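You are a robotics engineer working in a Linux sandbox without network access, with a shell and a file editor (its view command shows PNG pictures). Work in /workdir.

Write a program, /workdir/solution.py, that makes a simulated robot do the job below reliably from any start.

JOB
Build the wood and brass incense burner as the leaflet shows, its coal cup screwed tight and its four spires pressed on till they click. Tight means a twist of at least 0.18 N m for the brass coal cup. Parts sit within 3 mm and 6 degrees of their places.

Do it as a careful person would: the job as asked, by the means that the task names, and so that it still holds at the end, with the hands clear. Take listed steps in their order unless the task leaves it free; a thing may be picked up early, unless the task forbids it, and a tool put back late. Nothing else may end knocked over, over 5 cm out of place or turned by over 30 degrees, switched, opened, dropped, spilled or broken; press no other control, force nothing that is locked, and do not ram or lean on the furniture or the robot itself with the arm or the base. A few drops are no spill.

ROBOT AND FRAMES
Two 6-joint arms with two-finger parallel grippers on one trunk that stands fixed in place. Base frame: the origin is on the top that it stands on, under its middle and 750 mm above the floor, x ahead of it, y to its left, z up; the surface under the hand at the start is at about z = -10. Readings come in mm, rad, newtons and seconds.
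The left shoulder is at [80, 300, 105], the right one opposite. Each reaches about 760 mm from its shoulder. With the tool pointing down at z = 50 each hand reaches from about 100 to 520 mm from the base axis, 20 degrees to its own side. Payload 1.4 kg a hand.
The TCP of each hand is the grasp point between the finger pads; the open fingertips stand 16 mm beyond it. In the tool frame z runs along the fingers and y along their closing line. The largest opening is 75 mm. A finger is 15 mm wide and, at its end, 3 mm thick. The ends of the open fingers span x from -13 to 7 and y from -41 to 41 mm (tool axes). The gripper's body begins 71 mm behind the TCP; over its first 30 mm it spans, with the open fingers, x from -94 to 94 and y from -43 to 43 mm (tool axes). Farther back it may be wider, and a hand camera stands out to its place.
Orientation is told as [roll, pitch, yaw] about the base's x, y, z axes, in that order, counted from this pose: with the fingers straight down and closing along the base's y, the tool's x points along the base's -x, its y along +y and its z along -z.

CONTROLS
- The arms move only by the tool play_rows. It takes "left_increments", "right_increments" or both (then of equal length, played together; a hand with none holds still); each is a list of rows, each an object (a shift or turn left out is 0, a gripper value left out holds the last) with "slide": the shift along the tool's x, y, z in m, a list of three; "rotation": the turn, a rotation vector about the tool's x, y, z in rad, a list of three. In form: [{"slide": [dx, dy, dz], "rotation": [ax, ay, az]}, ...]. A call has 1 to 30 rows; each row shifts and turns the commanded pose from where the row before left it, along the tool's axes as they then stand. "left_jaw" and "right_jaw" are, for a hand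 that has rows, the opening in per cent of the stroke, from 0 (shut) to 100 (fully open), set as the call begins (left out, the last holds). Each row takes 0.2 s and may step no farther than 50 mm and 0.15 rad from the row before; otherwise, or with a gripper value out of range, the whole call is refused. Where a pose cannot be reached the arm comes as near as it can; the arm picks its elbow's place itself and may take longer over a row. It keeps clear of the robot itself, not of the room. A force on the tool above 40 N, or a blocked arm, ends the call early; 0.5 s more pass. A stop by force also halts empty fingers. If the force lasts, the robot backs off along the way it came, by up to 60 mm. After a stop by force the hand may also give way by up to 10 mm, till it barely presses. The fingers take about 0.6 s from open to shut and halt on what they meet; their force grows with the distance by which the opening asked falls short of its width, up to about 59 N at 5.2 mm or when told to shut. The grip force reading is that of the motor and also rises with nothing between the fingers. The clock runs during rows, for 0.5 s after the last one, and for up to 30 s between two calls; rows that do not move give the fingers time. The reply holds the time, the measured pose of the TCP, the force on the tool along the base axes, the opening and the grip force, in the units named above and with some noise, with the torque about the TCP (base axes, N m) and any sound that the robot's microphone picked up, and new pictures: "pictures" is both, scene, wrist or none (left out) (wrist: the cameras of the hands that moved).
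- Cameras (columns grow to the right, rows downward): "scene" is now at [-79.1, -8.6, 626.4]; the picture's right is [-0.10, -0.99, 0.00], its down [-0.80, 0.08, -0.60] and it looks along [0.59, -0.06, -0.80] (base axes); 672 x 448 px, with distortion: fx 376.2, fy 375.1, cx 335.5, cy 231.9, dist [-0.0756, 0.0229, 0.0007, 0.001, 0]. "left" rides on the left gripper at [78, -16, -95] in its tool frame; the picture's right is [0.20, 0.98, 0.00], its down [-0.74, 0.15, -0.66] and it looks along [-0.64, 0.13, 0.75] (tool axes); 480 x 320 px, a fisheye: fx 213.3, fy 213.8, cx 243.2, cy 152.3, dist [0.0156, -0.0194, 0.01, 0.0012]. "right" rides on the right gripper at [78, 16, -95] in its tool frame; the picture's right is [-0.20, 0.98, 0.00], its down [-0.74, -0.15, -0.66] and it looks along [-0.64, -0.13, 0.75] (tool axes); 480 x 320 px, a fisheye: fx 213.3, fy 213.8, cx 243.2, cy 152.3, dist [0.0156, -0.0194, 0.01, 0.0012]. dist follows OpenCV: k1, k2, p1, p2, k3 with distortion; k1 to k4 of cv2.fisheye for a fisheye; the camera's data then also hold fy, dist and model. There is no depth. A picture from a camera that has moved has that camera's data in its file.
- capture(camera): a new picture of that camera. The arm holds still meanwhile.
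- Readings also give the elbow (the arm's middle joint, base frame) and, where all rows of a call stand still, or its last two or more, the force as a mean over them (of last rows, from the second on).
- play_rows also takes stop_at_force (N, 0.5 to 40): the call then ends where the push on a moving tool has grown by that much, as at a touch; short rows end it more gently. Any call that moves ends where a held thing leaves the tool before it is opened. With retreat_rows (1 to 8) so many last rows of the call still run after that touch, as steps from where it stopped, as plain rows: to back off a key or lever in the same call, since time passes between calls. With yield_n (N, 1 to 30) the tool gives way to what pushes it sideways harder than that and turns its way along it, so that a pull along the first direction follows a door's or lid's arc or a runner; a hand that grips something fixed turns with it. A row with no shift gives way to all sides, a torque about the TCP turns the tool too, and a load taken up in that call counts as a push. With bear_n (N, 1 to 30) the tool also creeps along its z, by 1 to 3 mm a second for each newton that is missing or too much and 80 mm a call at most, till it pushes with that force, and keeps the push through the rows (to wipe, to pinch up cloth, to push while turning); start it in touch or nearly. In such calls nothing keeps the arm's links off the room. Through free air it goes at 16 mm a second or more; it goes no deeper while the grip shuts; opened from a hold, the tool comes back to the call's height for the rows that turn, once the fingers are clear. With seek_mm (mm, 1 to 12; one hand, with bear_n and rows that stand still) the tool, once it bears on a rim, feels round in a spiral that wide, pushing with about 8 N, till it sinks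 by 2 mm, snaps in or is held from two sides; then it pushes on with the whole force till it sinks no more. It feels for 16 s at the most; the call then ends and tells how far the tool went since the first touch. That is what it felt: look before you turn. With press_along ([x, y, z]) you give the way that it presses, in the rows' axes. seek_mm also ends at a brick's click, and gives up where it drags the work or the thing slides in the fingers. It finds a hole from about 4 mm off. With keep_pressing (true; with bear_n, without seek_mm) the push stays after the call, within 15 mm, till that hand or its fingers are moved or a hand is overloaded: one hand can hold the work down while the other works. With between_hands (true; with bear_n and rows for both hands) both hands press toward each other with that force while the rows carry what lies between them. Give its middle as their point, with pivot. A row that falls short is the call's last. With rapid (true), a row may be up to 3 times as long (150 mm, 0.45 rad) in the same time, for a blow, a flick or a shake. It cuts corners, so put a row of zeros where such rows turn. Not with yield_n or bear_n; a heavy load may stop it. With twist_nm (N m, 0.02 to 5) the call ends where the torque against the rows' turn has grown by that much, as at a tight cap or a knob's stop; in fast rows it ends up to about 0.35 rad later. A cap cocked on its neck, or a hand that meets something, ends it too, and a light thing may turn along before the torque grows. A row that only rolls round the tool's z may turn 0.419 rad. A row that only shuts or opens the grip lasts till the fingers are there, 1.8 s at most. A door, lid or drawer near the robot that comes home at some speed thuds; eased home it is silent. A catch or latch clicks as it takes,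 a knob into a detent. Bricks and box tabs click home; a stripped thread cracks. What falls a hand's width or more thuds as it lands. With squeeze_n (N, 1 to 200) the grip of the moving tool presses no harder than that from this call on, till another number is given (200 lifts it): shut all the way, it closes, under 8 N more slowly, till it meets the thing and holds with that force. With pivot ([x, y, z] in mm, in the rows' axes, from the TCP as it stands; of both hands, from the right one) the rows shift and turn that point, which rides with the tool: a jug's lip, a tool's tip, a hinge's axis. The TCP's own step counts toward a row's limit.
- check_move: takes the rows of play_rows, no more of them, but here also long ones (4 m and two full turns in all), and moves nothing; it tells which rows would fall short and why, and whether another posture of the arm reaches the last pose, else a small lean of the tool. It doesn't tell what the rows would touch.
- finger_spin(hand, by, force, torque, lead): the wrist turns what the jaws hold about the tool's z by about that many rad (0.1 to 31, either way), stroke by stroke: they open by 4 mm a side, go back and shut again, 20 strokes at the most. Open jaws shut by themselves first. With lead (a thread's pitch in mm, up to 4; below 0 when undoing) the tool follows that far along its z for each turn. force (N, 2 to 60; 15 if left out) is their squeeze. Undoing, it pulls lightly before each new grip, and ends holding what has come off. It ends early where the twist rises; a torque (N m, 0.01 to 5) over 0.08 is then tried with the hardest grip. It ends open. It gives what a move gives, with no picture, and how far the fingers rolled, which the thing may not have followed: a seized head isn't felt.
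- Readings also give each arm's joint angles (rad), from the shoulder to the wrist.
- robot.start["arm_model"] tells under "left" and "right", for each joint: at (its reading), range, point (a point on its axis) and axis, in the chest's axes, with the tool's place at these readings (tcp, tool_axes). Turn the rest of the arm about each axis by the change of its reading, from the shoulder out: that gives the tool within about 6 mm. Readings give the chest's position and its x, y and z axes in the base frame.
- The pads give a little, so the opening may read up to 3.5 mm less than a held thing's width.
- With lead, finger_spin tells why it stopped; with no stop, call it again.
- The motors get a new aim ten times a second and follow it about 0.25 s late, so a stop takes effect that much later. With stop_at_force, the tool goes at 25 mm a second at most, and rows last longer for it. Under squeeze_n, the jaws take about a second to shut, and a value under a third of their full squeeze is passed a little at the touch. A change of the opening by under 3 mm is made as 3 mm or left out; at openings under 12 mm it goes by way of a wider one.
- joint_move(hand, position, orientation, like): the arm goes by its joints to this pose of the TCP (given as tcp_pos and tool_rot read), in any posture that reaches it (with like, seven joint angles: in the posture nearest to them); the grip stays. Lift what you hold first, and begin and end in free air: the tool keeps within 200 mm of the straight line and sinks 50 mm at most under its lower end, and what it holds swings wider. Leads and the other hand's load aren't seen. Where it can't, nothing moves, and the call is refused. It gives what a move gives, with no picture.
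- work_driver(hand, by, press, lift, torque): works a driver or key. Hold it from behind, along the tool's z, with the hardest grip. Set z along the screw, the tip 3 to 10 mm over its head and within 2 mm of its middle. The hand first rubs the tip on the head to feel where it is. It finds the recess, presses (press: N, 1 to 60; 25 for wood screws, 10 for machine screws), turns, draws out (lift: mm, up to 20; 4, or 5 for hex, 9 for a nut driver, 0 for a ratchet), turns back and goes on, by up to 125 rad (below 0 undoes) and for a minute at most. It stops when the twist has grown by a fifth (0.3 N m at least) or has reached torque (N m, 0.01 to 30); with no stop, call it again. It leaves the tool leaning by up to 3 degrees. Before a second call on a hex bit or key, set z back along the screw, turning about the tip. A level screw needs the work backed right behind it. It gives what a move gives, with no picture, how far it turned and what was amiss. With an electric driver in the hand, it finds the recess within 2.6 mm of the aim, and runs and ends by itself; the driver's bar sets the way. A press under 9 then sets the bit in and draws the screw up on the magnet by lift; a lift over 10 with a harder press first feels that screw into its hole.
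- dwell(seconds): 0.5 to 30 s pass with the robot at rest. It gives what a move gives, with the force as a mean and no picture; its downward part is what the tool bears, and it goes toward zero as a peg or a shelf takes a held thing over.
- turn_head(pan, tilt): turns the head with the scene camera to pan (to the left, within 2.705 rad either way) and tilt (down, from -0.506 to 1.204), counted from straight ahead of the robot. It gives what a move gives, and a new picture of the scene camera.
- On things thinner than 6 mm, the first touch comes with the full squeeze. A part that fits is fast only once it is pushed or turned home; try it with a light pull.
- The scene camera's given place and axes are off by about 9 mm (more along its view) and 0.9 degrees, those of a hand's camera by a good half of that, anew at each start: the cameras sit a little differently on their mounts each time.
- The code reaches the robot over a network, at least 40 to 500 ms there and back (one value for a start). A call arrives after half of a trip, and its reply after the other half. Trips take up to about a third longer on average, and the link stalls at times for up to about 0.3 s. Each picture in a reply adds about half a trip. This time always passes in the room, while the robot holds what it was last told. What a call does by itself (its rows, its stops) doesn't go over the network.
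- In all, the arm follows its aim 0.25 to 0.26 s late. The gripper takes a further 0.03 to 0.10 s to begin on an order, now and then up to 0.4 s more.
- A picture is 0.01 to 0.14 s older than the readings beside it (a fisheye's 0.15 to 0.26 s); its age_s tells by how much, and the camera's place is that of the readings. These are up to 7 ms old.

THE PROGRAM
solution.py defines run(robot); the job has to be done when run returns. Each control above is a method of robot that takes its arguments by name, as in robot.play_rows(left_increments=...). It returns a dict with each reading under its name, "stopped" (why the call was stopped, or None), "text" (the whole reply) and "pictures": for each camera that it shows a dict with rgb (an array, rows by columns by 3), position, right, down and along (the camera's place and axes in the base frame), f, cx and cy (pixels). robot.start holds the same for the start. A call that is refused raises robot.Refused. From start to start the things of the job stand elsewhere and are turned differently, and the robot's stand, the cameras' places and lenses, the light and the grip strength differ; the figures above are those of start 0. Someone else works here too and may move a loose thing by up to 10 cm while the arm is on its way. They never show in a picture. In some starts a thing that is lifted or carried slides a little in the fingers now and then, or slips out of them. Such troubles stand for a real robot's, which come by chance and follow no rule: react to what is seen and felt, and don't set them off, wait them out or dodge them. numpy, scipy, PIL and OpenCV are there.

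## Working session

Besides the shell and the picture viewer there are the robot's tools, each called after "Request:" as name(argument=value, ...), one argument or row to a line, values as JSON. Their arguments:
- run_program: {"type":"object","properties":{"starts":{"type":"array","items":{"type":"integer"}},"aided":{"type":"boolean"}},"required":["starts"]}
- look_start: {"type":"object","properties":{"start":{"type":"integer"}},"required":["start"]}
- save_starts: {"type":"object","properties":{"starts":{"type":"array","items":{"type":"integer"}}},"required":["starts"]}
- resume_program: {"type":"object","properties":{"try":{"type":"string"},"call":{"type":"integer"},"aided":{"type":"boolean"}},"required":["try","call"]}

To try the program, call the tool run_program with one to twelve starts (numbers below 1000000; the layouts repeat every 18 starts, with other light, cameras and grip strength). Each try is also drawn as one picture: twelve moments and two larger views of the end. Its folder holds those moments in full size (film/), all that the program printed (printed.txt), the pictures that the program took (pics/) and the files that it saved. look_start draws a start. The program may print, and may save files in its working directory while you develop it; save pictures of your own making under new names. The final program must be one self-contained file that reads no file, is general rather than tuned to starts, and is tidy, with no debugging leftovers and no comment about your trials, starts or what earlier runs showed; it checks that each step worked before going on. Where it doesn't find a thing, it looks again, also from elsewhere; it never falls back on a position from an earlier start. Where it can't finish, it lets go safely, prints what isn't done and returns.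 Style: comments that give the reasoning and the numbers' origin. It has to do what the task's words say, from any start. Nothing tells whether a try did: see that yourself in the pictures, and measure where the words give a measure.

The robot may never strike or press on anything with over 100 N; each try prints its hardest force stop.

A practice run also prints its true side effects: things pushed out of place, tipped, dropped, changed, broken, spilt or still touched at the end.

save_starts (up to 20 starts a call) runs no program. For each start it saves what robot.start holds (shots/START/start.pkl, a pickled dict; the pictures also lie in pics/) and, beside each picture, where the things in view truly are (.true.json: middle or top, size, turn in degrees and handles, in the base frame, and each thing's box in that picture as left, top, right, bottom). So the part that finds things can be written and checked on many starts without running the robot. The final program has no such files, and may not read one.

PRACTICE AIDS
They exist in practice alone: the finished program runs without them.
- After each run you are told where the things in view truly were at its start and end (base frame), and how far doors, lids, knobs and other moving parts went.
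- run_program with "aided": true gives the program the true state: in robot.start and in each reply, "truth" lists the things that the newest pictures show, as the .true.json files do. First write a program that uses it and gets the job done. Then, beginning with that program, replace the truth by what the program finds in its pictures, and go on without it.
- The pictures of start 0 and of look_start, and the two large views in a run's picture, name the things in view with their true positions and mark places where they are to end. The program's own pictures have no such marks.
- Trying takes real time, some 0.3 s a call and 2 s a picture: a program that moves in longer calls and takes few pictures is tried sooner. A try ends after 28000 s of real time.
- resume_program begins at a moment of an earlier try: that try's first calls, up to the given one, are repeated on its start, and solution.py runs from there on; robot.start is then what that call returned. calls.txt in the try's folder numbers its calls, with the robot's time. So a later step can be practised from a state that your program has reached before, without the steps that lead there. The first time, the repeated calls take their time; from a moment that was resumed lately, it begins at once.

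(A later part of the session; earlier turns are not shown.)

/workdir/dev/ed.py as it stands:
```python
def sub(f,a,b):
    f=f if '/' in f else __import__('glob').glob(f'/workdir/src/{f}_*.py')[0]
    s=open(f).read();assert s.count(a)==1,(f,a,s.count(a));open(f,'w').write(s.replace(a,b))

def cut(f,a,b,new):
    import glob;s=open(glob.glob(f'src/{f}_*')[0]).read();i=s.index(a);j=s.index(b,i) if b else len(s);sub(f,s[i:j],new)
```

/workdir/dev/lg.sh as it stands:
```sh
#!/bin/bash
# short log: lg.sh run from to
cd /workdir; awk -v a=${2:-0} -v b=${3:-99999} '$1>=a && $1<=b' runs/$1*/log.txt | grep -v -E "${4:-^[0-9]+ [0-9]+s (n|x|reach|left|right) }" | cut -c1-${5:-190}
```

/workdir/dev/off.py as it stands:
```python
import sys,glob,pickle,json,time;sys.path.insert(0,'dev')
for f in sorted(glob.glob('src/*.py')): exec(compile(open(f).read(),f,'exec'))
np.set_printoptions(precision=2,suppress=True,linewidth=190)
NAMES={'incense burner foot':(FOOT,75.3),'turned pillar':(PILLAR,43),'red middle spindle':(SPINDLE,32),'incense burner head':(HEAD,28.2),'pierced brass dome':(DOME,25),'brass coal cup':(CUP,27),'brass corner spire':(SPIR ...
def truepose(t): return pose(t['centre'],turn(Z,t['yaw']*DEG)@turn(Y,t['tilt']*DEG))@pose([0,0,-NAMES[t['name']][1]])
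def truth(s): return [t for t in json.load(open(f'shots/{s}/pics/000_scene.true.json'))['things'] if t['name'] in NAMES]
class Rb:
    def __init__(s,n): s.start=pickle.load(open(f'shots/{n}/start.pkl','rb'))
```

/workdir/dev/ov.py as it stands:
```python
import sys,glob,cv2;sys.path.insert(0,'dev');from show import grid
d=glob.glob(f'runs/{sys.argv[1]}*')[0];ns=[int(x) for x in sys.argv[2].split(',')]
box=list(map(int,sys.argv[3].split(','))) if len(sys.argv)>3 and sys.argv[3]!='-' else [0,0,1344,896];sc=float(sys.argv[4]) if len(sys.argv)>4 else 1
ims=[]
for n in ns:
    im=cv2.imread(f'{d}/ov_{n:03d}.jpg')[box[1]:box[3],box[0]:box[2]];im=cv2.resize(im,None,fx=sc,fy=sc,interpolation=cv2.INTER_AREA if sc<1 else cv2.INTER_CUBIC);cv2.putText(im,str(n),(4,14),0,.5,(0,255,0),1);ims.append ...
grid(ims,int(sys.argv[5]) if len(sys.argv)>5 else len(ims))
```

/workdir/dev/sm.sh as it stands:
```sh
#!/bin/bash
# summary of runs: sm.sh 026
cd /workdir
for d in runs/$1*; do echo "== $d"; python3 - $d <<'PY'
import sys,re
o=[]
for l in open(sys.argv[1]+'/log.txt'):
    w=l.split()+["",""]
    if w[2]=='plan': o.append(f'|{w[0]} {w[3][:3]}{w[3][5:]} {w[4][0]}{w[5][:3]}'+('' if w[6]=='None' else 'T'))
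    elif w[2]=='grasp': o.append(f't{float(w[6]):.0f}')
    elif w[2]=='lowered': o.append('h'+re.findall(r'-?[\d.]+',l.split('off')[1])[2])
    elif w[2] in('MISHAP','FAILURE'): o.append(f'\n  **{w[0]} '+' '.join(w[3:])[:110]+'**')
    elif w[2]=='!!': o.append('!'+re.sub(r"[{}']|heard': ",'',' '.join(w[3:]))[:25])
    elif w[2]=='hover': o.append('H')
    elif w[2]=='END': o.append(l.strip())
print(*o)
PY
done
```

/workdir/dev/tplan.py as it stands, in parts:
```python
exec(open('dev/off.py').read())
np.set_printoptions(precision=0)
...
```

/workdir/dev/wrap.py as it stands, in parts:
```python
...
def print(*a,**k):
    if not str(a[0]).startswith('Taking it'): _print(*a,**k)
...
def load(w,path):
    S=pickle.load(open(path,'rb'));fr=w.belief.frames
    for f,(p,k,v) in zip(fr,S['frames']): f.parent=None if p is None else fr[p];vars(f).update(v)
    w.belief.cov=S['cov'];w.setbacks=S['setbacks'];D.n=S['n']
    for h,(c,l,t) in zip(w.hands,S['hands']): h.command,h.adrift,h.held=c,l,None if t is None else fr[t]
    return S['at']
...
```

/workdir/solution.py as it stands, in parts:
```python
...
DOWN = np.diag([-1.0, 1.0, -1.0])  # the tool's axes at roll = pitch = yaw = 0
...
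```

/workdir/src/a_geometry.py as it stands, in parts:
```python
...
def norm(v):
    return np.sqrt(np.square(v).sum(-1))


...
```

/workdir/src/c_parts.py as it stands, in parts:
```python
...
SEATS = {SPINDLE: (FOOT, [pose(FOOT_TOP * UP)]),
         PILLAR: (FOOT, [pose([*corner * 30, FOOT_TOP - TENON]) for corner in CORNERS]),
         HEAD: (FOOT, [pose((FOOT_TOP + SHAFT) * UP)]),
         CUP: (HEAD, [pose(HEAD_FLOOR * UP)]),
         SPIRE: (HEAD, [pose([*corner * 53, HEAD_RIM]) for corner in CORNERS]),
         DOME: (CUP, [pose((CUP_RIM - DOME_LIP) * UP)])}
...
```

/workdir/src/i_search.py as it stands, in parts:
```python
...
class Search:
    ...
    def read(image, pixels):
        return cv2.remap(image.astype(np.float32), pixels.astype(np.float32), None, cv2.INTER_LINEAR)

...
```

```bash
cd /workdir && cat > dev/rc.py <<'E'
import sys,glob,pickle,numpy as np
R=pickle.load(open(glob.glob(f'runs/{sys.argv[1]}*')[0]+'/rec.pkl','rb'))
for n in range(int(sys.argv[2]),int(sys.argv[3])+1):
    c,k,r=R[n]
    if c=='capture': print(n,c,k);continue
    h=k.get('hand') or ('left' if 'left_increments' in k else 'right');rows=k.get(h+'_increments',[])
    print(n,r['time_s'],c[:5],h[0],len(rows),np.round(1e3*np.sum([x['slide'] for x in rows],0),1),{a:b for a,b in k.items() if 'incr' not in a and a not in('like','position','orientation')},r[h+'_tcp_pos'],'F',r[h+'_wrist_force'],'T',r[h+'_wrist_torque'],'w',r[h+'_grip_width'],r[h+'_grasp_force'],r.get('heard') or '',*([r[h+'_joint angles']] if len(sys.argv)>4 else []))
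E
python3 dev/rc.py 028_start37 172 177; python3 dev/rc.py 028_start37 243 248; dev/lg.sh 028_start37 240 252 | grep -E "TRUE|pic"; dev/sm.sh 028_start45 | head -5 | cut -c1-400; grep TRUE runs/028_start45/log.txt | head -20; python3 dev/ov.py 028_start37 37,38,39 0,0,960,640 0.55 3
```

```text
172 225.1 play_ r 3 [ 1.5 -0.3  2.6] {} [280.7, -69.1, 108.8] F [0.2, 0.0, 1.9] T [-0.08, 0.04, -0.02] w 16.6 56.0 
173 226.2 play_ r 3 [1.7 0.3 2.5] {} [279.8, -69.5, 108.9] F [0.1, -0.1, 3.5] T [-0.13, 0.09, 0.03] w 16.6 56.5 
174 227.2 play_ r 2 [ 0.9 -0.6 -5. ] {} [279.5, -69.3, 109.1] F [0.7, -0.5, 1.3] T [0.0, 0.0, 0.01] w 16.6 56.3 
175 228.6 play_ r 3 [0. 0. 0.] {'right_jaw': 48.0} [279.1, -70.2, 108.8] F [-0.2, -0.6, 0.7] T [0.01, -0.04, 0.03] w 35.8 0.0 
176 230.6 play_ r 7 [-12.2  -0.3 -43.2] {} [270.1, -80.0, 147.4] F [0.2, 0.1, -1.0] T [0.0, -0.06, 0.0] w 35.8 0.0 
177 capture {'camera': 'right'}
243 300.9 play_ r 3 [ 1.9 -0.1  2.4] {} [280.1, -70.4, 109.6] F [0.5, 0.2, 1.0] T [-0.02, 0.03, -0.01] w 16.6 56.5 
244 302.0 play_ r 3 [ 1.9 -0.1  2.4] {} [280.2, -71.3, 108.7] F [0.9, 0.2, 2.7] T [-0.1, 0.07, -0.02] w 16.6 56.0 
245 302.8 play_ r 1 [-0.2 -1.2 -3.3] {} [280.3, -71.6, 108.9] F [0.2, -0.6, 0.4] T [0.04, -0.01, -0.03] w 16.6 56.4 
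246 304.2 play_ r 3 [0. 0. 0.] {'right_jaw': 48.0} [280.4, -71.7, 108.8] F [-0.7, -0.1, -0.2] T [0.04, 0.0, 0.0] w 35.5 0.0 
247 306.1 play_ r 7 [-11.6  -0.3 -43.4] {} [271.1, -82.3, 147.2] F [1.1, 0.3, -1.2] T [0.04, 0.0, -0.02] w 35.5 0.1 
248 capture {'camera': 'right'}
245 303s TRUE pill(278,-69,81 y-101 t2)
246 304s TRUE pill(262,-2,57 y1 t92)
248 306s   pic52 r: foot+85(0.8,0.0) pilla0-29 pilla1+83(0.1,0.1) pilla2-14 pilla3-15 spind+88(0.2,-0.2)
249 306s   pic53 s: foot+84(0.0,0.1) pilla0-0 pilla1+84(0.1,-0.1) pilla2-5 spind+86(0.0,0.0)
251 310s   pic54 r: foot+85(0.1,0.0) head+62(0.7,-0.0) holde+95(0.3,-0.2) pilla1+79(0.1,0.1) pilla2-4 pilla3-17 cup+89(0.1,0.0) spind+82(0.1,-0.0) pilla0+97(0.4,-0.5)
252 312s   pic55 s:
== runs/028_start45
|15 spi r1.1 t60 h0.4 |60 pil0 l0.3 t32 h-1. |98 pil1 r0.2 t32 h9. h11.1 h10.6 h10.8 h10.4 h0.4 
  **224 the pillar is not where it was  ** |227 pil3 r0.4 t32 h-1.3 |264 pil2 l0.7 t32 h-0.4 
  **305 no hand can bring the pillar to its place  ** 
  **306 no hand can bring the pillar to its place  ** 
30 58s TRUE spin(369,11,197 y179 t0)
56 83s TRUE foot(379,13,75 y-66 t0)
57 84s TRUE spin(380,13,86 y178 t1)
73 118s TRUE pill(413,-15,106 y24 t1)
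95 138s TRUE pill(419,-2,86 y24 t0)
113 172s TRUE pill(394,55,113 y-66 t0)
220 275s TRUE pill(395,54,86 y-68 t2)
221 276s TRUE pill(427,84,41 y-7 t126) pill(420,-5,87 y14 t8)
222 278s TRUE pill(509,91,9 y-135 t90) pill(664,-13,9 y170 t90) spin(377,10,86 y-175 t0)
223 278s TRUE pill(674,-14,9 y-10 t90)
224 278s TRUE pill(703,-19,9 y170 t90)
225 281s TRUE pill(712,-21,9 y170 t90)
261 323s TRUE pill(393,51,86 y-82 t0)
279 357s TRUE pill(359,-28,112 y7 t0)
302 378s TRUE pill(362,-28,86 y8 t0)
```

View /workdir/v/a.png

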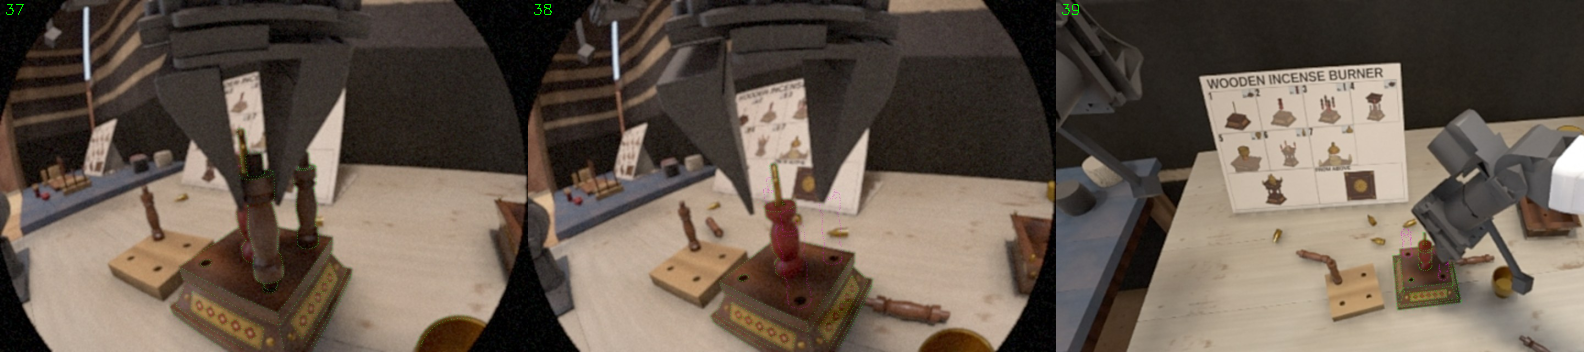

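```bash
cd /workdir && cat > /tmp/a.py <<'E'
import sys,glob,pickle,numpy as np
for d in sorted(glob.glob('runs/028*')):
    R=pickle.load(open(d+'/rec.pkl','rb'));o=[]
    for n,(c,k,r) in enumerate(R):
        for h in('left','right'):
            if k.get(h+'_jaw')==48.0 and 'time_s' in R[n-1][2] and R[n-1][2].get(h+'_grip_width',99)<20:
                def near(m):
                    T=[t for t in R[m][2].get('truth',[]) if t['name']=='turned pillar'];p=np.array(R[n-1][2][h+'_tcp_pos'])-[0,0,28]
                    t=min(T,key=lambda t:np.linalg.norm(t['centre']-p));return t if np.linalg.norm(t['centre']-p)<22 else None
                a,b,e=near(n-2),near(n-1),near(n+1)
                o.append(f"{n}{h[0]} t{a and a['tilt']}>{b and b['tilt']}>{e and e['tilt']} d{np.subtract(b['centre'],e['centre']).astype(int) if b and e else ''}")
    print(d[-2:],*o,sep=' | ')
E
python3 /tmp/a.py
```

```text
36 | 84r t0>0>0 d[0 0 0] | 132r t0>0>0 d[1 0 0] | 169r t1>1>0 d[0 0 0] | 204l t0>0>0 d[0 0 0]
37 | 88l t0>0>0 d[-1  0  0] | 132r t1>1>0 d[0 0 0] | 175r t1>1>None d | 246r t2>2>None d | 291l t179>179>180 d[-1  0  0] | 366r t0>1>0 d[0 1 0]
41 | 91r t0>0>0 d[0 0 0] | 132l t0>1>0 d[0 0 0] | 170l t0>0>0 d[-1  0  0] | 207r t0>0>0 d[0 0 0]
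42 | 91r t0>1>0 d[0 0 0] | 123r t0>0>0 d[0 0 0] | 162l t0>0>0 d[0 0 0] | 192l t0>0>0 d[0 0 0]
43 | 159r t0>0>0 d[0 0 0] | 194r t0>0>0 d[-1  0  0] | 223r t1>0>0 d[0 0 0] | 254r t0>0>0 d[0 0 0]
45 | 96l t0>0>0 d[0 0 0] | 221r t2>2>None d | 262r t0>0>0 d[0 0 0] | 303l t0>0>0 d[0 0 0]
46 | 78l t0>0>0 d[0 0 0] | 115l t0>0>0 d[0 0 0] | 148l t0>0>0 d[0 0 0] | 178l t0>0>0 d[1 0 0]
47 | 95l t0>0>0 d[0 0 0] | 137l t0>0>0 d[0 0 0] | 168r t1>1>0 d[1 0 0] | 222l t0>0>0 d[0 0 0]
48 | 105r t0>0>0 d[0 0 0] | 190l t0>0>0 d[0 0 0] | 230l t0>0>0 d[0 0 0] | 264r t0>0>0 d[0 0 0]
50 | 99r t1>1>0 d[1 1 4] | 138l t0>0>0 d[0 0 0] | 172l t0>0>0 d[0 0 0] | 215r t0>0>0 d[1 0 0]
52 | 82l t0>0>0 d[0 0 0] | 117r tNone>None>None d | 149r tNone>None>None d | 178l t0>0>0 d[-1  0  0]
53 | 76r t1>1>0 d[-1  0  0] | 106r t1>1>0 d[-1  0  0] | 135r t1>1>0 d[-1  0  0] | 176r t0>0>0 d[0 0 0]
```

```bash
cd /workdir && cat > dev/x1.py <<'E'
import numpy as np
def run(robot):
    def go(n=1,**k):
        r=robot.play_rows(right_increments=[{}]*n,**k)
        print(k,r['right_grip_width'],r['right_grasp_force'],[(*map(int,t['centre']),t['tilt']) for t in r['truth'] if t['name']=='turned pillar'])
    STEPS
E
sed 's/STEPS/go();go(3,right_jaw=48);go()/' dev/x1.py > solution.py
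```

```text
(no output)
```

Request:
resume_program(
  try="028_start45",
  call=220,
  aided=true,
)

```text
start 45: the program ran to its end; ended at 278 s after 3 calls; force stops 0; side effects: none; picture: runs/029_start45/film.png
truly, at the start (base frame, mm): incense burner foot middle [376.0, 10.0, 75.0], turned -66.0 degrees; turned pillar middle [117.0, 88.0, 52.0], turned -40.0 degrees; turned pillar middle [157.0, 55.0, 52.0], turned -40.0 degrees; turned pillar middle [84.0, 48.0, 52.0], turned -40.0 degrees; turned pillar middle [124.0, 15.0, 52.0], turned -40.0 degrees; red middle spindle middle [176.0, 314.0, 32.0], turned -116.0 degrees; incense burner head middle [548.0, -158.0, 28.0], turned 101.0 degrees; pierced brass dome middle [325.0, -165.0, 25.0], turned -109.0 degrees; brass coal cup middle [323.0, -345.0, 27.0], turned 158.0 degrees; brass corner spire middle [270.0, 82.0, 7.0], turned -108.0 degrees; brass corner spire middle [259.0, 211.0, 7.0], turned -43.0 degrees; brass corner spire middle [242.0, -94.0, 7.0], turned 175.0 degrees; brass corner spire middle [199.0, -17.0, 7.0], turned -164.0 degrees; leaflet middle [480.0, 261.0, 132.0], turned -43.0 degrees; pillar holder middle [121.0, 51.0, 10.0], turned -40.0 degrees
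truly, at the end (base frame, mm): incense burner foot middle [382.0, 14.0, 75.0], turned -67.0 degrees; turned pillar middle [398.0, 53.0, 86.0], turned -98.0 degrees; turned pillar middle [319.0, -130.0, 9.0], turned -91.0 degrees; turned pillar middle [84.0, 47.0, 52.0], turned -39.0 degrees; turned pillar middle [124.0, 14.0, 52.0], turned -39.0 degrees; red middle spindle middle [382.0, 13.0, 86.0], turned 159.0 degrees; incense burner head middle [548.0, -158.0, 28.0], turned 101.0 degrees; pierced brass dome middle [324.0, -165.0, 25.0], turned -109.0 degrees; brass coal cup middle [323.0, -345.0, 27.0], turned 158.0 degrees; brass corner spire middle [270.0, 82.0, 7.0], turned -108.0 degrees; brass corner spire middle [259.0, 211.0, 7.0], turned -43.0 degrees; brass corner spire middle [242.0, -94.0, 7.0], turned 175.0 degrees; brass corner spire middle [199.0, -17.0, 7.0], turned -164.0 degrees; leaflet middle [480.0, 261.0, 132.0], turned -43.0 degrees; pillar holder middle [120.0, 51.0, 10.0], turned -39.0 degrees
{} 16.5 60.2 [(395, 54, 86, 2), (419, -2, 86, 0), (84, 47, 52, 0), (124, 14, 52, 0)]
{'right_jaw': 48} 35.6 0.0 [(399, 53, 86, 1), (319, -130, 9, 90), (84, 47, 52, 0), (124, 14, 52, 0)]
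{} 35.6 0.2 [(398, 53, 86, 0), (319, -130, 9, 90), (84, 47, 52, 0), (124, 14, 52, 0)]
```

```bash
cd /workdir && sed 's/STEPS/go(2,right_jaw=0,squeeze_n=20);go(2,right_jaw=0,squeeze_n=8);go(2,right_jaw=0,squeeze_n=3);go(2,right_jaw=0,squeeze_n=1);go(1,right_jaw=28);go();go(3,right_jaw=48);go()/' dev/x1.py > solution.py
```

```text
(no output)
```

Request:
resume_program(
  try="028_start45",
  call=220,
  aided=true,
)

```text
start 45: the program ran to its end; ended at 284 s after 8 calls; force stops 0; side effects: none; picture: runs/030_start45/film.png
truly, at the start (base frame, mm): incense burner foot middle [376.0, 10.0, 75.0], turned -66.0 degrees; turned pillar middle [117.0, 88.0, 52.0], turned -40.0 degrees; turned pillar middle [157.0, 55.0, 52.0], turned -40.0 degrees; turned pillar middle [84.0, 48.0, 52.0], turned -40.0 degrees; turned pillar middle [124.0, 15.0, 52.0], turned -40.0 degrees; red middle spindle middle [176.0, 314.0, 32.0], turned -116.0 degrees; incense burner head middle [548.0, -158.0, 28.0], turned 101.0 degrees; pierced brass dome middle [325.0, -165.0, 25.0], turned -109.0 degrees; brass coal cup middle [323.0, -345.0, 27.0], turned 158.0 degrees; brass corner spire middle [270.0, 82.0, 7.0], turned -108.0 degrees; brass corner spire middle [259.0, 211.0, 7.0], turned -43.0 degrees; brass corner spire middle [242.0, -94.0, 7.0], turned 175.0 degrees; brass corner spire middle [199.0, -17.0, 7.0], turned -164.0 degrees; leaflet middle [480.0, 261.0, 132.0], turned -43.0 degrees; pillar holder middle [121.0, 51.0, 10.0], turned -40.0 degrees
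truly, at the end (base frame, mm): incense burner foot middle [380.0, 9.0, 75.0], turned -66.0 degrees; turned pillar middle [396.0, 49.0, 86.0], turned -79.0 degrees; turned pillar middle [419.0, -6.0, 86.0], turned 12.0 degrees; turned pillar middle [84.0, 47.0, 52.0], turned -39.0 degrees; turned pillar middle [124.0, 14.0, 52.0], turned -39.0 degrees; red middle spindle middle [379.0, 9.0, 86.0], turned -171.0 degrees; incense burner head middle [548.0, -158.0, 28.0], turned 101.0 degrees; pierced brass dome middle [325.0, -165.0, 25.0], turned -109.0 degrees; brass coal cup middle [323.0, -345.0, 27.0], turned 158.0 degrees; brass corner spire middle [270.0, 82.0, 7.0], turned -108.0 degrees; brass corner spire middle [259.0, 211.0, 7.0], turned -43.0 degrees; brass corner spire middle [242.0, -94.0, 7.0], turned 175.0 degrees; brass corner spire middle [199.0, -17.0, 7.0], turned -164.0 degrees; leaflet middle [480.0, 261.0, 132.0], turned -43.0 degrees; pillar holder middle [120.0, 51.0, 10.0], turned -39.0 degrees
{'right_jaw': 0, 'squeeze_n': 20} 17.1 20.8 [(395, 54, 86, 2), (419, -2, 86, 0), (84, 47, 52, 0), (124, 14, 52, 0)]
{'right_jaw': 0, 'squeeze_n': 8} 17.4 7.6 [(395, 54, 86, 2), (419, -2, 86, 0), (84, 47, 52, 0), (124, 14, 52, 0)]
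{'right_jaw': 0, 'squeeze_n': 3} 17.4 6.3 [(395, 54, 86, 2), (419, -2, 86, 0), (84, 47, 52, 0), (124, 14, 52, 0)]
{'right_jaw': 0, 'squeeze_n': 1} 17.4 6.4 [(395, 54, 86, 2), (419, -2, 86, 0), (84, 47, 52, 0), (124, 14, 52, 0)]
{'right_jaw': 28} 21.3 0.0 [(395, 50, 86, 2), (419, -6, 86, 0), (84, 47, 52, 0), (124, 14, 52, 0)]
{} 21.3 0.1 [(395, 49, 86, 1), (419, -6, 86, 0), (84, 47, 52, 0), (124, 14, 52, 0)]
{'right_jaw': 48} 36.4 0.1 [(396, 49, 86, 0), (419, -6, 86, 0), (84, 47, 52, 0), (124, 14, 52, 0)]
{} 36.4 0.2 [(396, 49, 86, 0), (419, -6, 86, 0), (84, 47, 52, 0), (124, 14, 52, 0)]
```

```bash
cd /workdir && dev/lg.sh 028_start45 98 222 "^[0-9]+ [0-9]+s (n|x|reach|left|right|lower) " 150; python3 dev/ov.py 028_start45 28,29,31,33 250,100,700,640 0.9 4
```

```text
98 141s   pic25 l: foot+84(2.2,-0.8) pilla0+96(1.3,-0.0) spind+76(0.1,-0.4)
98 141s sits pilla0 True [ 0.9 -0.7 -0.1] 0.12
98 141s ADVANCE pillar
98 141s plan pilla1 right 0.21 None 0.61
104 157s   pic26 r: holde+79(4.2,0.6) pilla1+88(3.6,2.3) pilla2+84(1.3,-0.2) pilla3+86(0.4,-0.4)
106 159s   pic27 r: holde+88(0.6,0.1) pilla1+90(0.4,0.1) pilla2+82(0.3,-0.3) pilla3+98(0.2,-0.2)
108 161s   pic28 r: holde+87(0.8,-0.1) pilla1+88(0.1,0.1) pilla2+81(0.2,-0.3) pilla3+97(0.2,-0.2)
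110 164s grasp right pilla1 tilt 31.96 push [ 0. 0.6 -1.3] tz 57 20 F [-0.4 -0.1 0.1] w 16.5
112 166s   pic29 r: pilla1+87(0.3,0.2)
112 166s place right pilla1 
113 172s TRUE pill(394,55,113 y-66 t0)
115 172s   pic30 r: foot+87(2.8,-1.1) pilla0+98(0.2,-1.1) spind+70(0.1,-0.4) pilla1+93(0.0,0.1)
116 172s   pic31 s: foot+87(0.0,0.1) pilla0+95(0.1,0.1) spind+80(0.1,-0.0) pilla1+95(0.1,0.0)
119 175s   pic32 r: foot+79(0.1,-0.2) pilla0+98(0.1,-0.1) spind+74(0.0,-0.3) pilla1+92(0.1,-0.0)
134 190s lowered None off [ 0.5 -0.4 9. ] [0.1 0.1 0.2] push [ 1.1 1.3 -3.7] tz -38 0 F [ 2.2 2. -1.4] w 16.5
135 190s   pic33 r: foot+78(1.2,0.2) pilla0+93(0.1,-0.1) spind+76(0.0,-0.1) pilla1+91(0.0,0.0)
151 206s lowered None off [-0.1 0.8 11.1] [ 0.2 0.2 -0.3] push [ 0.4 1.2 -3.4] tz -27 30 F [ 0.1 0.4 -2.6] w 16.5
152 206s   pic34 r: foot+85(1.4,-0.4) pilla0+95(0.1,-0.2) spind+77(0.0,-0.2) pilla1+79(0.0,-0.0)
166 220s lowered None off [-0.8 1.4 10.6] [ 0.5 0.3 -0. ] push [ 1. 1.2 -3.5] tz -17 -30 F [ 0.4 -1.2 -3.7] w 16.5
167 220s   pic35 r: foot+87(0.5,-0.1) pilla0+94(0.0,-0.0) spind+73(0.0,-0.1) pilla1+92(0.1,-0.1)
180 235s lowered None off [-0.7 2.2 10.8] [ 0.5 0.3 -0.2] push [ 0.3 0.6 -3.3] tz 18 -30 F [-0.7 -0.8 -3.6] w 16.5
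181 235s   pic36 r: foot+82(0.8,-0.0) pilla0+94(0.1,-0.1) spind+72(0.0,-0.1) pilla1+89(0.2,-0.1)
198 252s lowered None off [-0.5 0.9 10.4] [ 0.3 -0. 0.1] push [ 0.3 0.7 -3.1] tz -53 30 F [ 1.2 1.1 -1.9] w 16.5
199 252s   pic37 r: foot+74(1.2,-0.1) pilla0+97(0.2,-0.1) spind+73(0.0,-0.1) pilla1+89(0.1,-0.1)
219 274s lowered None off [-1. 1.5 0.4] [0.6 0.2 0. ] push [ 0.8 0.8 -3.8] tz 28 -10 F [-1.3 -0.7 -4.7] w 16.5
220 275s TRUE pill(395,54,86 y-68 t2)
221 276s TRUE pill(427,84,41 y-7 t126) pill(420,-5,87 y14 t8)
222 278s TRUE pill(509,91,9 y-135 t90) pill(664,-13,9 y170 t90) spin(377,10,86 y-175 t0)
```

View /workdir/v/a.png

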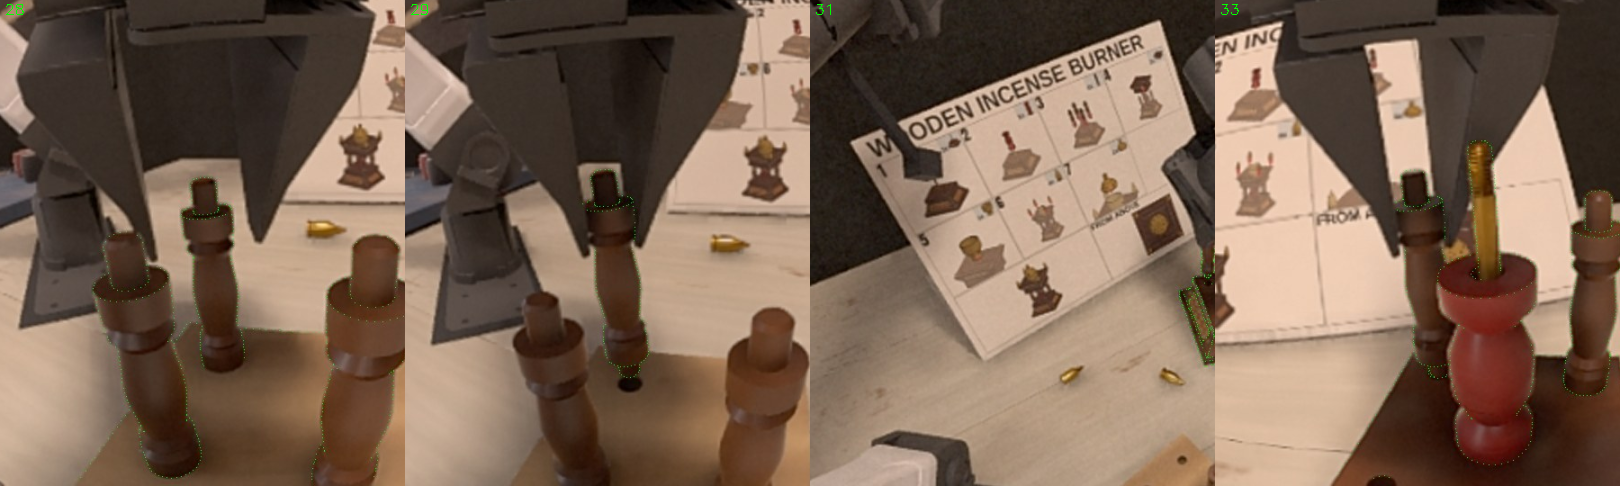

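```bash
cd /workdir && cat > dev/tr.py <<'E'
# true offset of the held thing from nearest seat, per call: tr.py RUN a b kindname
exec(open('dev/off.py').read())
R=pickle.load(open(glob.glob(f'runs/{sys.argv[1]}*')[0]+'/rec.pkl','rb'));last=None
for n in range(int(sys.argv[2]),int(sys.argv[3])+1):
    c,k,r=R[n]
    if c=='capture': continue
    h=k.get('hand') or ('left' if 'left_increments' in k else 'right');T=r['truth']
    C=[t for t in T if sys.argv[4] in t['name'] and 'holder' not in t['name']]
    if not C: continue
    t=min(C,key=lambda t:norm(np.subtract(t['centre'],r[h+'_tcp_pos'])));kind=NAMES[t['name']][0]
    B=[b for b in T if NAMES.get(b['name'],[0])[0] is SEATS[kind][0]]
    if not B: continue
    S=[truepose(B[0])@s for s in SEATS[kind][1]];P=truepose(t);d=min((P[:3,3]-s[:3,3] for s in S),key=norm)
    s=f"({d[0]:.1f},{d[1]:.1f},{d[2]:.0f})t{t['tilt']}"
    if s!=last: print(f'{n}:{s}',end=' ')
    last=s
print()
E
python3 dev/tr.py 028_start45 113 220 pillar;python3 dev/tr.py 028_start37 150 175 pillar; python3 dev/tr.py 028_start37 195 246 pillar
```

```text
113:(-0.2,1.4,28)t0 117:(1.8,1.4,22)t0 118:(-0.2,0.4,16)t0 120:(-1.2,0.4,11)t0 121:(1.5,1.1,16)t1 122:(1.8,0.4,15)t0 123:(0.8,-0.6,13)t0 126:(1.8,-0.6,16)t0 127:(1.5,1.1,16)t1 128:(1.8,0.4,16)t0 129:(0.8,-0.6,11)t0 132:(0.5,0.1,11)t1 133:(0.8,-0.6,11)t0 134:(0.8,-0.6,10)t0 136:(0.8,-0.6,11)t0 137:(0.8,-0.6,15)t0 138:(0.8,0.4,15)t0 139:(-0.5,0.1,10)t1 140:(0.8,-0.6,13)t0 141:(0.8,0.4,13)t0 143:(1.8,-0.6,13)t0 144:(0.8,-1.6,15)t0 145:(1.8,0.4,12)t0 153:(1.8,-0.6,12)t0 154:(1.8,0.4,16)t0 155:(2.8,0.4,17)t0 156:(2.8,1.4,15)t0 157:(0.8,0.4,12)t0 158:(1.8,0.4,12)t0 159:(1.8,1.4,14)t0 162:(0.8,1.4,11)t0 166:(1.2,3.8,11)t2 168:(0.2,2.8,11)t2 169:(-0.8,1.8,13)t2 170:(-2.8,-0.2,14)t2 171:(-3.8,-2.2,14)t2 172:(-2.8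,-0.2,15)t2 173:(-1.8,-0.2,14)t2 174:(-2.8,-1.2,12)t2 175:(-1.8,-0.2,12)t2 178:(-1.8,0.8,12)t2 179:(-0.8,0.8,12)t2 180:(-1.0,1.5,11)t3 182:(-2.0,0.5,12)t3 183:(-2.0,0.5,16)t3 184:(-3.0,1.5,16)t3 185:(-2.0,2.5,15)t3 186:(-2.0,2.5,14)t3 187:(-3.4,2.2,13)t4 188:(-2.1,2.5,12)t3 189:(-3.0,1.5,12)t3 190:(-2.0,2.5,13)t3 191:(-3.0,1.5,12)t3 192:(-2.0,2.5,12)t3 193:(-1.0,3.5,11)t3 195:(-1.1,2.5,11)t3 200:(-2.0,1.5,13)t3 201:(-1.1,1.5,12)t3 202:(-2.1,1.5,12)t3 203:(-2.1,0.5,12)t3 204:(-2.1,0.5,13)t3 205:(-1.1,1.5,14)t3 206:(-1.1,1.5,15)t3 207:(-1.1,0.5,14)t3 209:(-1.1,0.5,12)t3 212:(-0.1,1.5,11)t3 213:(0.9,1.5,10)t3 214:(-0.1,2.5,8)t3 215:(1.0,2.5,5)t3 216:(-0.0,2.5,1)t3 218:(1.0,2.5,1)t3 219:(0.2,1.8,1)t2 
152:(1.5,-0.5,20)t0 154:(0.5,0.3,12)t1 156:(1.5,1.3,15)t1 157:(1.5,0.3,15)t1 158:(2.5,1.3,15)t1 159:(2.5,0.3,13)t1 160:(2.5,0.3,12)t1 161:(1.5,0.3,12)t1 163:(1.5,-0.7,13)t1 164:(0.5,0.3,13)t1 165:(0.5,0.3,14)t1 166:(0.4,2.3,15)t1 167:(0.4,1.3,12)t1 168:(0.4,1.3,11)t1 169:(0.5,0.3,10)t1 170:(0.5,0.3,4)t1 171:(0.5,0.3,1)t1 175:(45.4,-74.4,-33)t90 
197:(-0.3,2.0,20)t2 198:(0.7,2.0,20)t2 200:(2.7,4.0,17)t2 201:(0.7,2.0,13)t2 203:(0.7,3.0,13)t2 204:(1.7,3.0,15)t2 205:(0.7,3.0,15)t2 206:(1.5,1.3,14)t1 207:(1.5,2.3,14)t1 208:(0.5,1.3,12)t1 209:(0.7,2.0,11)t2 210:(0.7,2.0,10)t2 211:(0.7,1.0,10)t2 213:(-0.3,0.0,11)t2 214:(1.7,2.0,16)t2 215:(1.5,1.3,14)t1 216:(0.5,1.3,13)t1 217:(0.5,1.3,11)t1 220:(-0.5,0.3,11)t1 221:(1.5,2.3,15)t1 223:(2.5,3.3,14)t1 224:(2.5,3.3,12)t1 225:(2.7,4.0,12)t2 229:(1.5,2.3,12)t1 230:(-0.5,0.3,13)t1 231:(-0.5,0.3,15)t1 233:(-1.5,0.3,15)t1 235:(-1.5,-1.7,14)t1 237:(-1.5,-0.7,14)t1 239:(-0.5,-0.7,12)t1 240:(-0.5,0.3,9)t1 241:(-0.5,0.3,8)t1 242:(-0.5,0.3,5)t1 243:(-0.5,-0.7,2)t1 244:(-0.3,0.0,1)t2 246:(-56.4,5.9,21)t92 
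```

```bash
cd /workdir && cat > dev/x2.py <<'E'
import numpy as np
from scipy.spatial.transform import Rotation as Ro
def run(robot):
    A=Ro.from_euler('xyz',robot.start['right_tool_rot']).as_matrix()@np.diag([-1.,1,-1]);up=A[2]
    def go(rows=[{}],say='',**k):
        r=robot.play_rows(right_increments=rows,**k)
        P=[t for t in r['truth'] if t['name']=='turned pillar' and t['centre'][0]>200]
        if say: print(say,*[f"{t['centre'][0]:.0f},{t['centre'][1]:.0f},{t['centre'][2]:.0f}t{t['tilt']}" for t in P[:1]],end=' ')
        if any(t['tilt']>20 for t in P): raise StopIteration
    def lift(h,**k): go([{'slide':list(up*h/1e3)},{}],**k)
    H=HEIGHT
    try:
        lift(H,say='up');go([{}]*3,'open',right_jaw=48);print()
        for ang,d in TRIALS:
            lift(-H);go([{}]*6,'shut',right_jaw=0);lift(H)
            v=A.T@np.array([np.cos(np.radians(d)),np.sin(np.radians(d)),0])*np.radians(ang);pv=list(np.array([0,0,5])-up*(64+H/2))
            go([{'rotation':list(v)},{}],'tilt',pivot=pv);go([{}]*3,'open',right_jaw=48);go([{'rotation':list(-v)},{}],'later',pivot=pv);print()
    except StopIteration: print('FLEW')
E
sed 's/HEIGHT/6/; s/TRIALS/[(a,d) for a in (2,3,4) for d in (0,90,180,270)]/' dev/x2.py > solution.py
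```

```text
(no output)
```

Request:
resume_program(
  try="028_start45",
  call=220,
  aided=true,
)

```text
start 45: the program ran to its end; ended at 284 s after 7 calls; force stops 0; side effects: none; picture: runs/031_start45/film.png
truly, at the start (base frame, mm): incense burner foot middle [376.0, 10.0, 75.0], turned -66.0 degrees; turned pillar middle [117.0, 88.0, 52.0], turned -40.0 degrees; turned pillar middle [157.0, 55.0, 52.0], turned -40.0 degrees; turned pillar middle [84.0, 48.0, 52.0], turned -40.0 degrees; turned pillar middle [124.0, 15.0, 52.0], turned -40.0 degrees; red middle spindle middle [176.0, 314.0, 32.0], turned -116.0 degrees; incense burner head middle [548.0, -158.0, 28.0], turned 101.0 degrees; pierced brass dome middle [325.0, -165.0, 25.0], turned -109.0 degrees; brass coal cup middle [323.0, -345.0, 27.0], turned 158.0 degrees; brass corner spire middle [270.0, 82.0, 7.0], turned -108.0 degrees; brass corner spire middle [259.0, 211.0, 7.0], turned -43.0 degrees; brass corner spire middle [242.0, -94.0, 7.0], turned 175.0 degrees; brass corner spire middle [199.0, -17.0, 7.0], turned -164.0 degrees; leaflet middle [480.0, 261.0, 132.0], turned -43.0 degrees; pillar holder middle [121.0, 51.0, 10.0], turned -40.0 degrees
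truly, at the end (base frame, mm): incense burner foot middle [377.0, 9.0, 75.0], turned -65.0 degrees; turned pillar middle [272.0, 109.0, 9.0], turned 62.0 degrees; turned pillar middle [477.0, -134.0, 9.0], turned 155.0 degrees; turned pillar middle [84.0, 47.0, 52.0], turned -39.0 degrees; turned pillar middle [124.0, 14.0, 52.0], turned -39.0 degrees; red middle spindle middle [377.0, 9.0, 86.0], turned 165.0 degrees; incense burner head middle [548.0, -158.0, 28.0], turned 101.0 degrees; pierced brass dome middle [325.0, -165.0, 25.0], turned -109.0 degrees; brass coal cup middle [323.0, -345.0, 27.0], turned 158.0 degrees; brass corner spire middle [270.0, 82.0, 7.0], turned -22.0 degrees; brass corner spire middle [259.0, 211.0, 7.0], turned -43.0 degrees; brass corner spire middle [242.0, -94.0, 7.0], turned 175.0 degrees; brass corner spire middle [199.0, -17.0, 7.0], turned -164.0 degrees; leaflet middle [480.0, 261.0, 132.0], turned -43.0 degrees; pillar holder middle [120.0, 51.0, 10.0], turned -39.0 degrees
up 395,54,89t2 open 394,54,86t0 
shut 394,53,86t1 tilt 394,52,86t2 open 272,109,9t90 FLEW
```

```bash
cd /workdir && python3 - <<'E'
exec(open('dev/ed.py').read())
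sub('dev/x2.py',"        if any(t['tilt']>20 for t in P): raise StopIteration\n","        if any(t['tilt']>20 for t in P): raise StopIteration\n        return P[0]['centre'][2],r['right_tcp_pos'][2]\n")
sub('dev/x2.py',"    def lift(h,**k): go([{'slide':list(up*h/1e3)},{}],**k)\n","""    z0=robot.start['right_tcp_pos'][2]
    def lift(h,**k):
        for i in range(12):
            z,tz=go([{'slide':list(up*np.sign(h)*2/1e3)}])
            if (z>=86+h if h>0 else tz<z0+1): break
        go(**k)
""")
E
sed 's/HEIGHT/5/; s/TRIALS/[(a,d) for a in (2,3,4) for d in (0,90,180,270)]/' dev/x2.py > solution.py
```

```text
(no output)
```

Request:
resume_program(
  try="028_start45",
  call=220,
  aided=true,
)

```text
start 45: the program ran to its end; ended at 280 s after 6 calls; force stops 0; side effects: none; picture: runs/032_start45/film.png
truly, at the start (base frame, mm): incense burner foot middle [376.0, 10.0, 75.0], turned -66.0 degrees; turned pillar middle [117.0, 88.0, 52.0], turned -40.0 degrees; turned pillar middle [157.0, 55.0, 52.0], turned -40.0 degrees; turned pillar middle [84.0, 48.0, 52.0], turned -40.0 degrees; turned pillar middle [124.0, 15.0, 52.0], turned -40.0 degrees; red middle spindle middle [176.0, 314.0, 32.0], turned -116.0 degrees; incense burner head middle [548.0, -158.0, 28.0], turned 101.0 degrees; pierced brass dome middle [325.0, -165.0, 25.0], turned -109.0 degrees; brass coal cup middle [323.0, -345.0, 27.0], turned 158.0 degrees; brass corner spire middle [270.0, 82.0, 7.0], turned -108.0 degrees; brass corner spire middle [259.0, 211.0, 7.0], turned -43.0 degrees; brass corner spire middle [242.0, -94.0, 7.0], turned 175.0 degrees; brass corner spire middle [199.0, -17.0, 7.0], turned -164.0 degrees; leaflet middle [480.0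, 261.0, 132.0], turned -43.0 degrees; pillar holder middle [121.0, 51.0, 10.0], turned -40.0 degrees
truly, at the end (base frame, mm): incense burner foot middle [381.0, 16.0, 75.0], turned -65.0 degrees; turned pillar middle [351.0, 36.0, 63.0], turned -65.0 degrees; turned pillar middle [238.0, -80.0, 17.0], turned -72.0 degrees; turned pillar middle [84.0, 47.0, 52.0], turned -39.0 degrees; turned pillar middle [124.0, 14.0, 52.0], turned -39.0 degrees; red middle spindle middle [381.0, 16.0, 86.0], turned 164.0 degrees; incense burner head middle [548.0, -158.0, 28.0], turned 101.0 degrees; pierced brass dome middle [325.0, -165.0, 25.0], turned -109.0 degrees; brass coal cup middle [323.0, -345.0, 27.0], turned 158.0 degrees; brass corner spire middle [270.0, 82.0, 7.0], turned -108.0 degrees; brass corner spire middle [259.0, 211.0, 7.0], turned -43.0 degrees; brass corner spire middle [242.0, -94.0, 7.0], turned 175.0 degrees; brass corner spire middle [199.0, -17.0, 7.0], turned -164.0 degrees; leaflet middle [480.0, 261.0, 132.0], turned -43.0 degrees; pillar holder middle [120.0, 51.0, 10.0], turned -39.0 degrees
up 395,54,91t2 open 351,36,63t90 FLEW
```

```bash
cd /workdir && cat > dev/x2.py <<'E'
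import numpy as np
from scipy.spatial.transform import Rotation as Ro
def run(robot):
    A=Ro.from_euler('xyz',robot.start['right_tool_rot']).as_matrix()@np.diag([-1.,1,-1]);up=A[2]
    def go(rows=[{}],say='',**k):
        r=robot.play_rows(right_increments=rows,**k)
        P=[t for t in r['truth'] if t['name']=='turned pillar' and t['centre'][0]>200]
        if say: print(say,*[f"{t['centre'][0]-390:.0f},{t['centre'][1]-50:.0f}t{t['tilt']}" for t in P[:1]],f"w{r['right_grip_width']}/{r['right_grasp_force']}"*(say=='cage'),end=' ')
        if any(t['tilt']>20 for t in P): raise StopIteration
    def rel():
        RELEASE
    try:
        rel();print()
        for ang,d in TRIALS:
            go([{}]*6,right_jaw=0,squeeze_n=200)
            v=A.T@np.array([np.cos(np.radians(d)),np.sin(np.radians(d)),0])*np.radians(ang);pv=list(np.array([0,0,5])-up*64)
            go([{'rotation':list(v)},{}],'tilt',pivot=pv);rel();go([{'rotation':list(-v)},{}],pivot=pv);print()
    except StopIteration: print('FLEW')
E
sed "s/RELEASE/go([{}]*2,'cage',right_jaw=18\/.75);go([{}]*10,'-');go([{}]*10,'21',right_jaw=21.2\/.75);go([{}]*3,'open',right_jaw=48)/; s/TRIALS/[(a,d) for a in (2,3,4) for d in (0,90,180,270)]/" dev/x2.py > solution.py
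```

```text
(no output)
```

Request:
resume_program(
  try="028_start45",
  call=220,
  aided=true,
)

```text
start 45: the program ran to its end; ended at 277 s after 1 calls; force stops 0; side effects: mab pillar0 is still touched; picture: runs/033_start45/film.png
truly, at the start (base frame, mm): incense burner foot middle [376.0, 10.0, 75.0], turned -66.0 degrees; turned pillar middle [117.0, 88.0, 52.0], turned -40.0 degrees; turned pillar middle [157.0, 55.0, 52.0], turned -40.0 degrees; turned pillar middle [84.0, 48.0, 52.0], turned -40.0 degrees; turned pillar middle [124.0, 15.0, 52.0], turned -40.0 degrees; red middle spindle middle [176.0, 314.0, 32.0], turned -116.0 degrees; incense burner head middle [548.0, -158.0, 28.0], turned 101.0 degrees; pierced brass dome middle [325.0, -165.0, 25.0], turned -109.0 degrees; brass coal cup middle [323.0, -345.0, 27.0], turned 158.0 degrees; brass corner spire middle [270.0, 82.0, 7.0], turned -108.0 degrees; brass corner spire middle [259.0, 211.0, 7.0], turned -43.0 degrees; brass corner spire middle [242.0, -94.0, 7.0], turned 175.0 degrees; brass corner spire middle [199.0, -17.0, 7.0], turned -164.0 degrees; leaflet middle [480.0, 261.0, 132.0], turned -43.0 degrees; pillar holder middle [121.0, 51.0, 10.0], turned -40.0 degrees
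truly, at the end (base frame, mm): incense burner foot middle [381.0, 22.0, 75.0], turned -61.0 degrees; turned pillar middle [392.0, 56.0, 87.0], turned -117.0 degrees; turned pillar middle [614.0, 26.0, 9.0], turned 57.0 degrees; turned pillar middle [84.0, 47.0, 52.0], turned -39.0 degrees; turned pillar middle [124.0, 14.0, 52.0], turned -39.0 degrees; red middle spindle middle [382.0, 23.0, 86.0], turned -162.0 degrees; incense burner head middle [548.0, -158.0, 28.0], turned 101.0 degrees; pierced brass dome middle [325.0, -165.0, 25.0], turned -109.0 degrees; brass coal cup middle [323.0, -345.0, 27.0], turned 158.0 degrees; brass corner spire middle [270.0, 82.0, 7.0], turned -108.0 degrees; brass corner spire middle [259.0, 211.0, 7.0], turned -43.0 degrees; brass corner spire middle [242.0, -94.0, 7.0], turned 175.0 degrees; brass corner spire middle [199.0, -17.0, 7.0], turned -164.0 degrees; leaflet middle [480.0, 261.0, 132.0], turned -43.0 degrees; pillar holder middle [120.0, 51.0, 10.0], turned -39.0 degrees
cage 2,6t12 w17.9/1.6 FLEW
```

```bash
cd /workdir && cat > dev/x3.py <<'E'
import numpy as np
from scipy.spatial.transform import Rotation as Ro
def run(robot):
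    A=Ro.from_euler('xyz',robot.start['left_tool_rot']).as_matrix()@np.diag([-1.,1,-1]);up=A[2];side=np.array([0,1.,0]);back=np.cross(side,up)*-1
    def go(v=0*up,n=1,say='',**k):
        m=int(np.linalg.norm(v)/6)+1
        r=robot.play_rows(left_increments=[{'slide':list(v/1e3/m)}]*m+[{}]*n,**k)
        t=[t for t in r['truth'] if t['name']=='turned pillar' and t['centre'][0]>200][0]
        if say: print(say,f"z{t['centre'][2]:.0f}t{t['tilt']}",*([f"w{r['left_grip_width']}"] if say=='shut' else [np.round(np.array(r['left_wrist_force'])@A@back,1),r['left_wrist_force'][2]] if say=='P' else []),end='; ')
    go(-up*DOWN);go(n=6,say='shut',left_jaw=0,squeeze_n=200,pictures='wrist');go(up*20,say='up',pictures='wrist');go(back*9)
    for d in (14,18,22,27,32):
        go(-up*d,say='P');go(up*d,say='air');print()
E
sed "s/DOWN/27/" dev/x3.py > solution.py; python3 dev/tr.py 028_start37 186 198 pillar
```

```text
187:(-29.4,142.5,-33)t0 190:(-29.5,144.2,-33)t1 191:(-29.5,143.2,-12)t1 193:(0.7,4.0,25)t2 197:(-0.3,2.0,20)t2 198:(0.7,2.0,20)t2 
```

Request:
resume_program(
  try="028_start45",
  call=96,
  aided=true,
)

```text
start 45: the program ran to its end; ended at 163 s after 14 calls; force stops 0; side effects: mab pillar1 is still touched; picture: runs/034_start45/film.png
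truly, at the start (base frame, mm): incense burner foot middle [376.0, 10.0, 75.0], turned -66.0 degrees; turned pillar middle [117.0, 88.0, 52.0], turned -40.0 degrees; turned pillar middle [157.0, 55.0, 52.0], turned -40.0 degrees; turned pillar middle [84.0, 48.0, 52.0], turned -40.0 degrees; turned pillar middle [124.0, 15.0, 52.0], turned -40.0 degrees; red middle spindle middle [176.0, 314.0, 32.0], turned -116.0 degrees; incense burner head middle [548.0, -158.0, 28.0], turned 101.0 degrees; pierced brass dome middle [325.0, -165.0, 25.0], turned -109.0 degrees; brass coal cup middle [323.0, -345.0, 27.0], turned 158.0 degrees; brass corner spire middle [270.0, 82.0, 7.0], turned -108.0 degrees; brass corner spire middle [259.0, 211.0, 7.0], turned -43.0 degrees; brass corner spire middle [242.0, -94.0, 7.0], turned 175.0 degrees; brass corner spire middle [199.0, -17.0, 7.0], turned -164.0 degrees; leaflet middle [480.0, 261.0, 132.0], turned -43.0 degrees; pillar holder middle [121.0, 51.0, 10.0], turned -40.0 degrees
truly, at the end (base frame, mm): incense burner foot middle [374.0, 16.0, 75.0], turned -64.0 degrees; turned pillar middle [117.0, 88.0, 52.0], turned -39.0 degrees; turned pillar middle [413.0, 3.0, 96.0], turned 27.0 degrees; turned pillar middle [84.0, 48.0, 52.0], turned -39.0 degrees; turned pillar middle [124.0, 15.0, 52.0], turned -39.0 degrees; red middle spindle middle [373.0, 16.0, 86.0], turned 174.0 degrees; incense burner head middle [548.0, -158.0, 28.0], turned 101.0 degrees; pierced brass dome middle [325.0, -165.0, 25.0], turned -109.0 degrees; brass coal cup middle [323.0, -345.0, 27.0], turned 158.0 degrees; brass corner spire middle [270.0, 82.0, 7.0], turned -108.0 degrees; brass corner spire middle [259.0, 211.0, 7.0], turned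 -43.0 degrees; brass corner spire middle [242.0, -94.0, 7.0], turned 175.0 degrees; brass corner spire middle [199.0, -17.0, 7.0], turned -164.0 degrees; leaflet middle [480.0, 261.0, 132.0], turned -43.0 degrees; pillar holder middle [120.0, 52.0, 10.0], turned -39.0 degrees
shut z86t1 w15.4; up z94t1; P z87t1 -2.4 6.3; air z90t0; 
P z87t1 -1.7 4.5; air z95t0; 
P z87t1 -1.2 8.0; air z94t0; 
P z87t1 1.0 9.3; air z95t0; 
P z88t0 1.3 10.0; air z96t1;
```

```bash
cd /workdir && cat > dev/x3.py <<'E'
import numpy as np
from scipy.spatial.transform import Rotation as Ro
def run(robot):
    ax=lambda r:Ro.from_euler('xyz',r['left_tool_rot']).as_matrix()@np.diag([-1.,1,-1])
    A=ax(robot.start);up=A[2];side=np.array([0,1.,0]);back=np.cross(side,up)*-1;p0=np.array(robot.start['left_tcp_pos']);S={'r':robot.start}
    def go(v=0*up,n=1,say='',**k):
        m=int(np.linalg.norm(v)/6)+1
        r=S['r']=robot.play_rows(left_increments=[{'slide':list(v/1e3/m)}]*m+[{}]*n,**k)
        t=[t for t in r['truth'] if t['name']=='turned pillar' and t['centre'][0]>200][0]
        if say: print(say,f"z{t['centre'][2]:.0f}t{t['tilt']}y{t['yaw']:.0f} hand{np.degrees(Ro.from_matrix(A.T@ax(r)).as_rotvec()[1]):.1f}",*([f"w{r['left_grip_width']}"] if say=='shut' else [np.round(np.array(r['left_wrist_force'])@A@back,1),r['left_wrist_force'][2]] if say=='P' else []),end='; ')
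    def to(v):
        for i in range(4): go(v-(np.array(S['r']['left_tcp_pos'])-p0)@A)
    to(-up*DOWN);go(n=6,say='shut',left_jaw=0,squeeze_n=200,pictures='wrist');to(up*(17-DOWN));to(up*(17-DOWN)+back*10);go(say='up',pictures='wrist')
    for d in (14,18,22,27,32):
        go(-up*d,say='P');go(up*d);to(up*(17-DOWN)+back*10);go(say='air');print()
E
sed "s/DOWN/27/" dev/x3.py > solution.py
```

```text
(no output)
```

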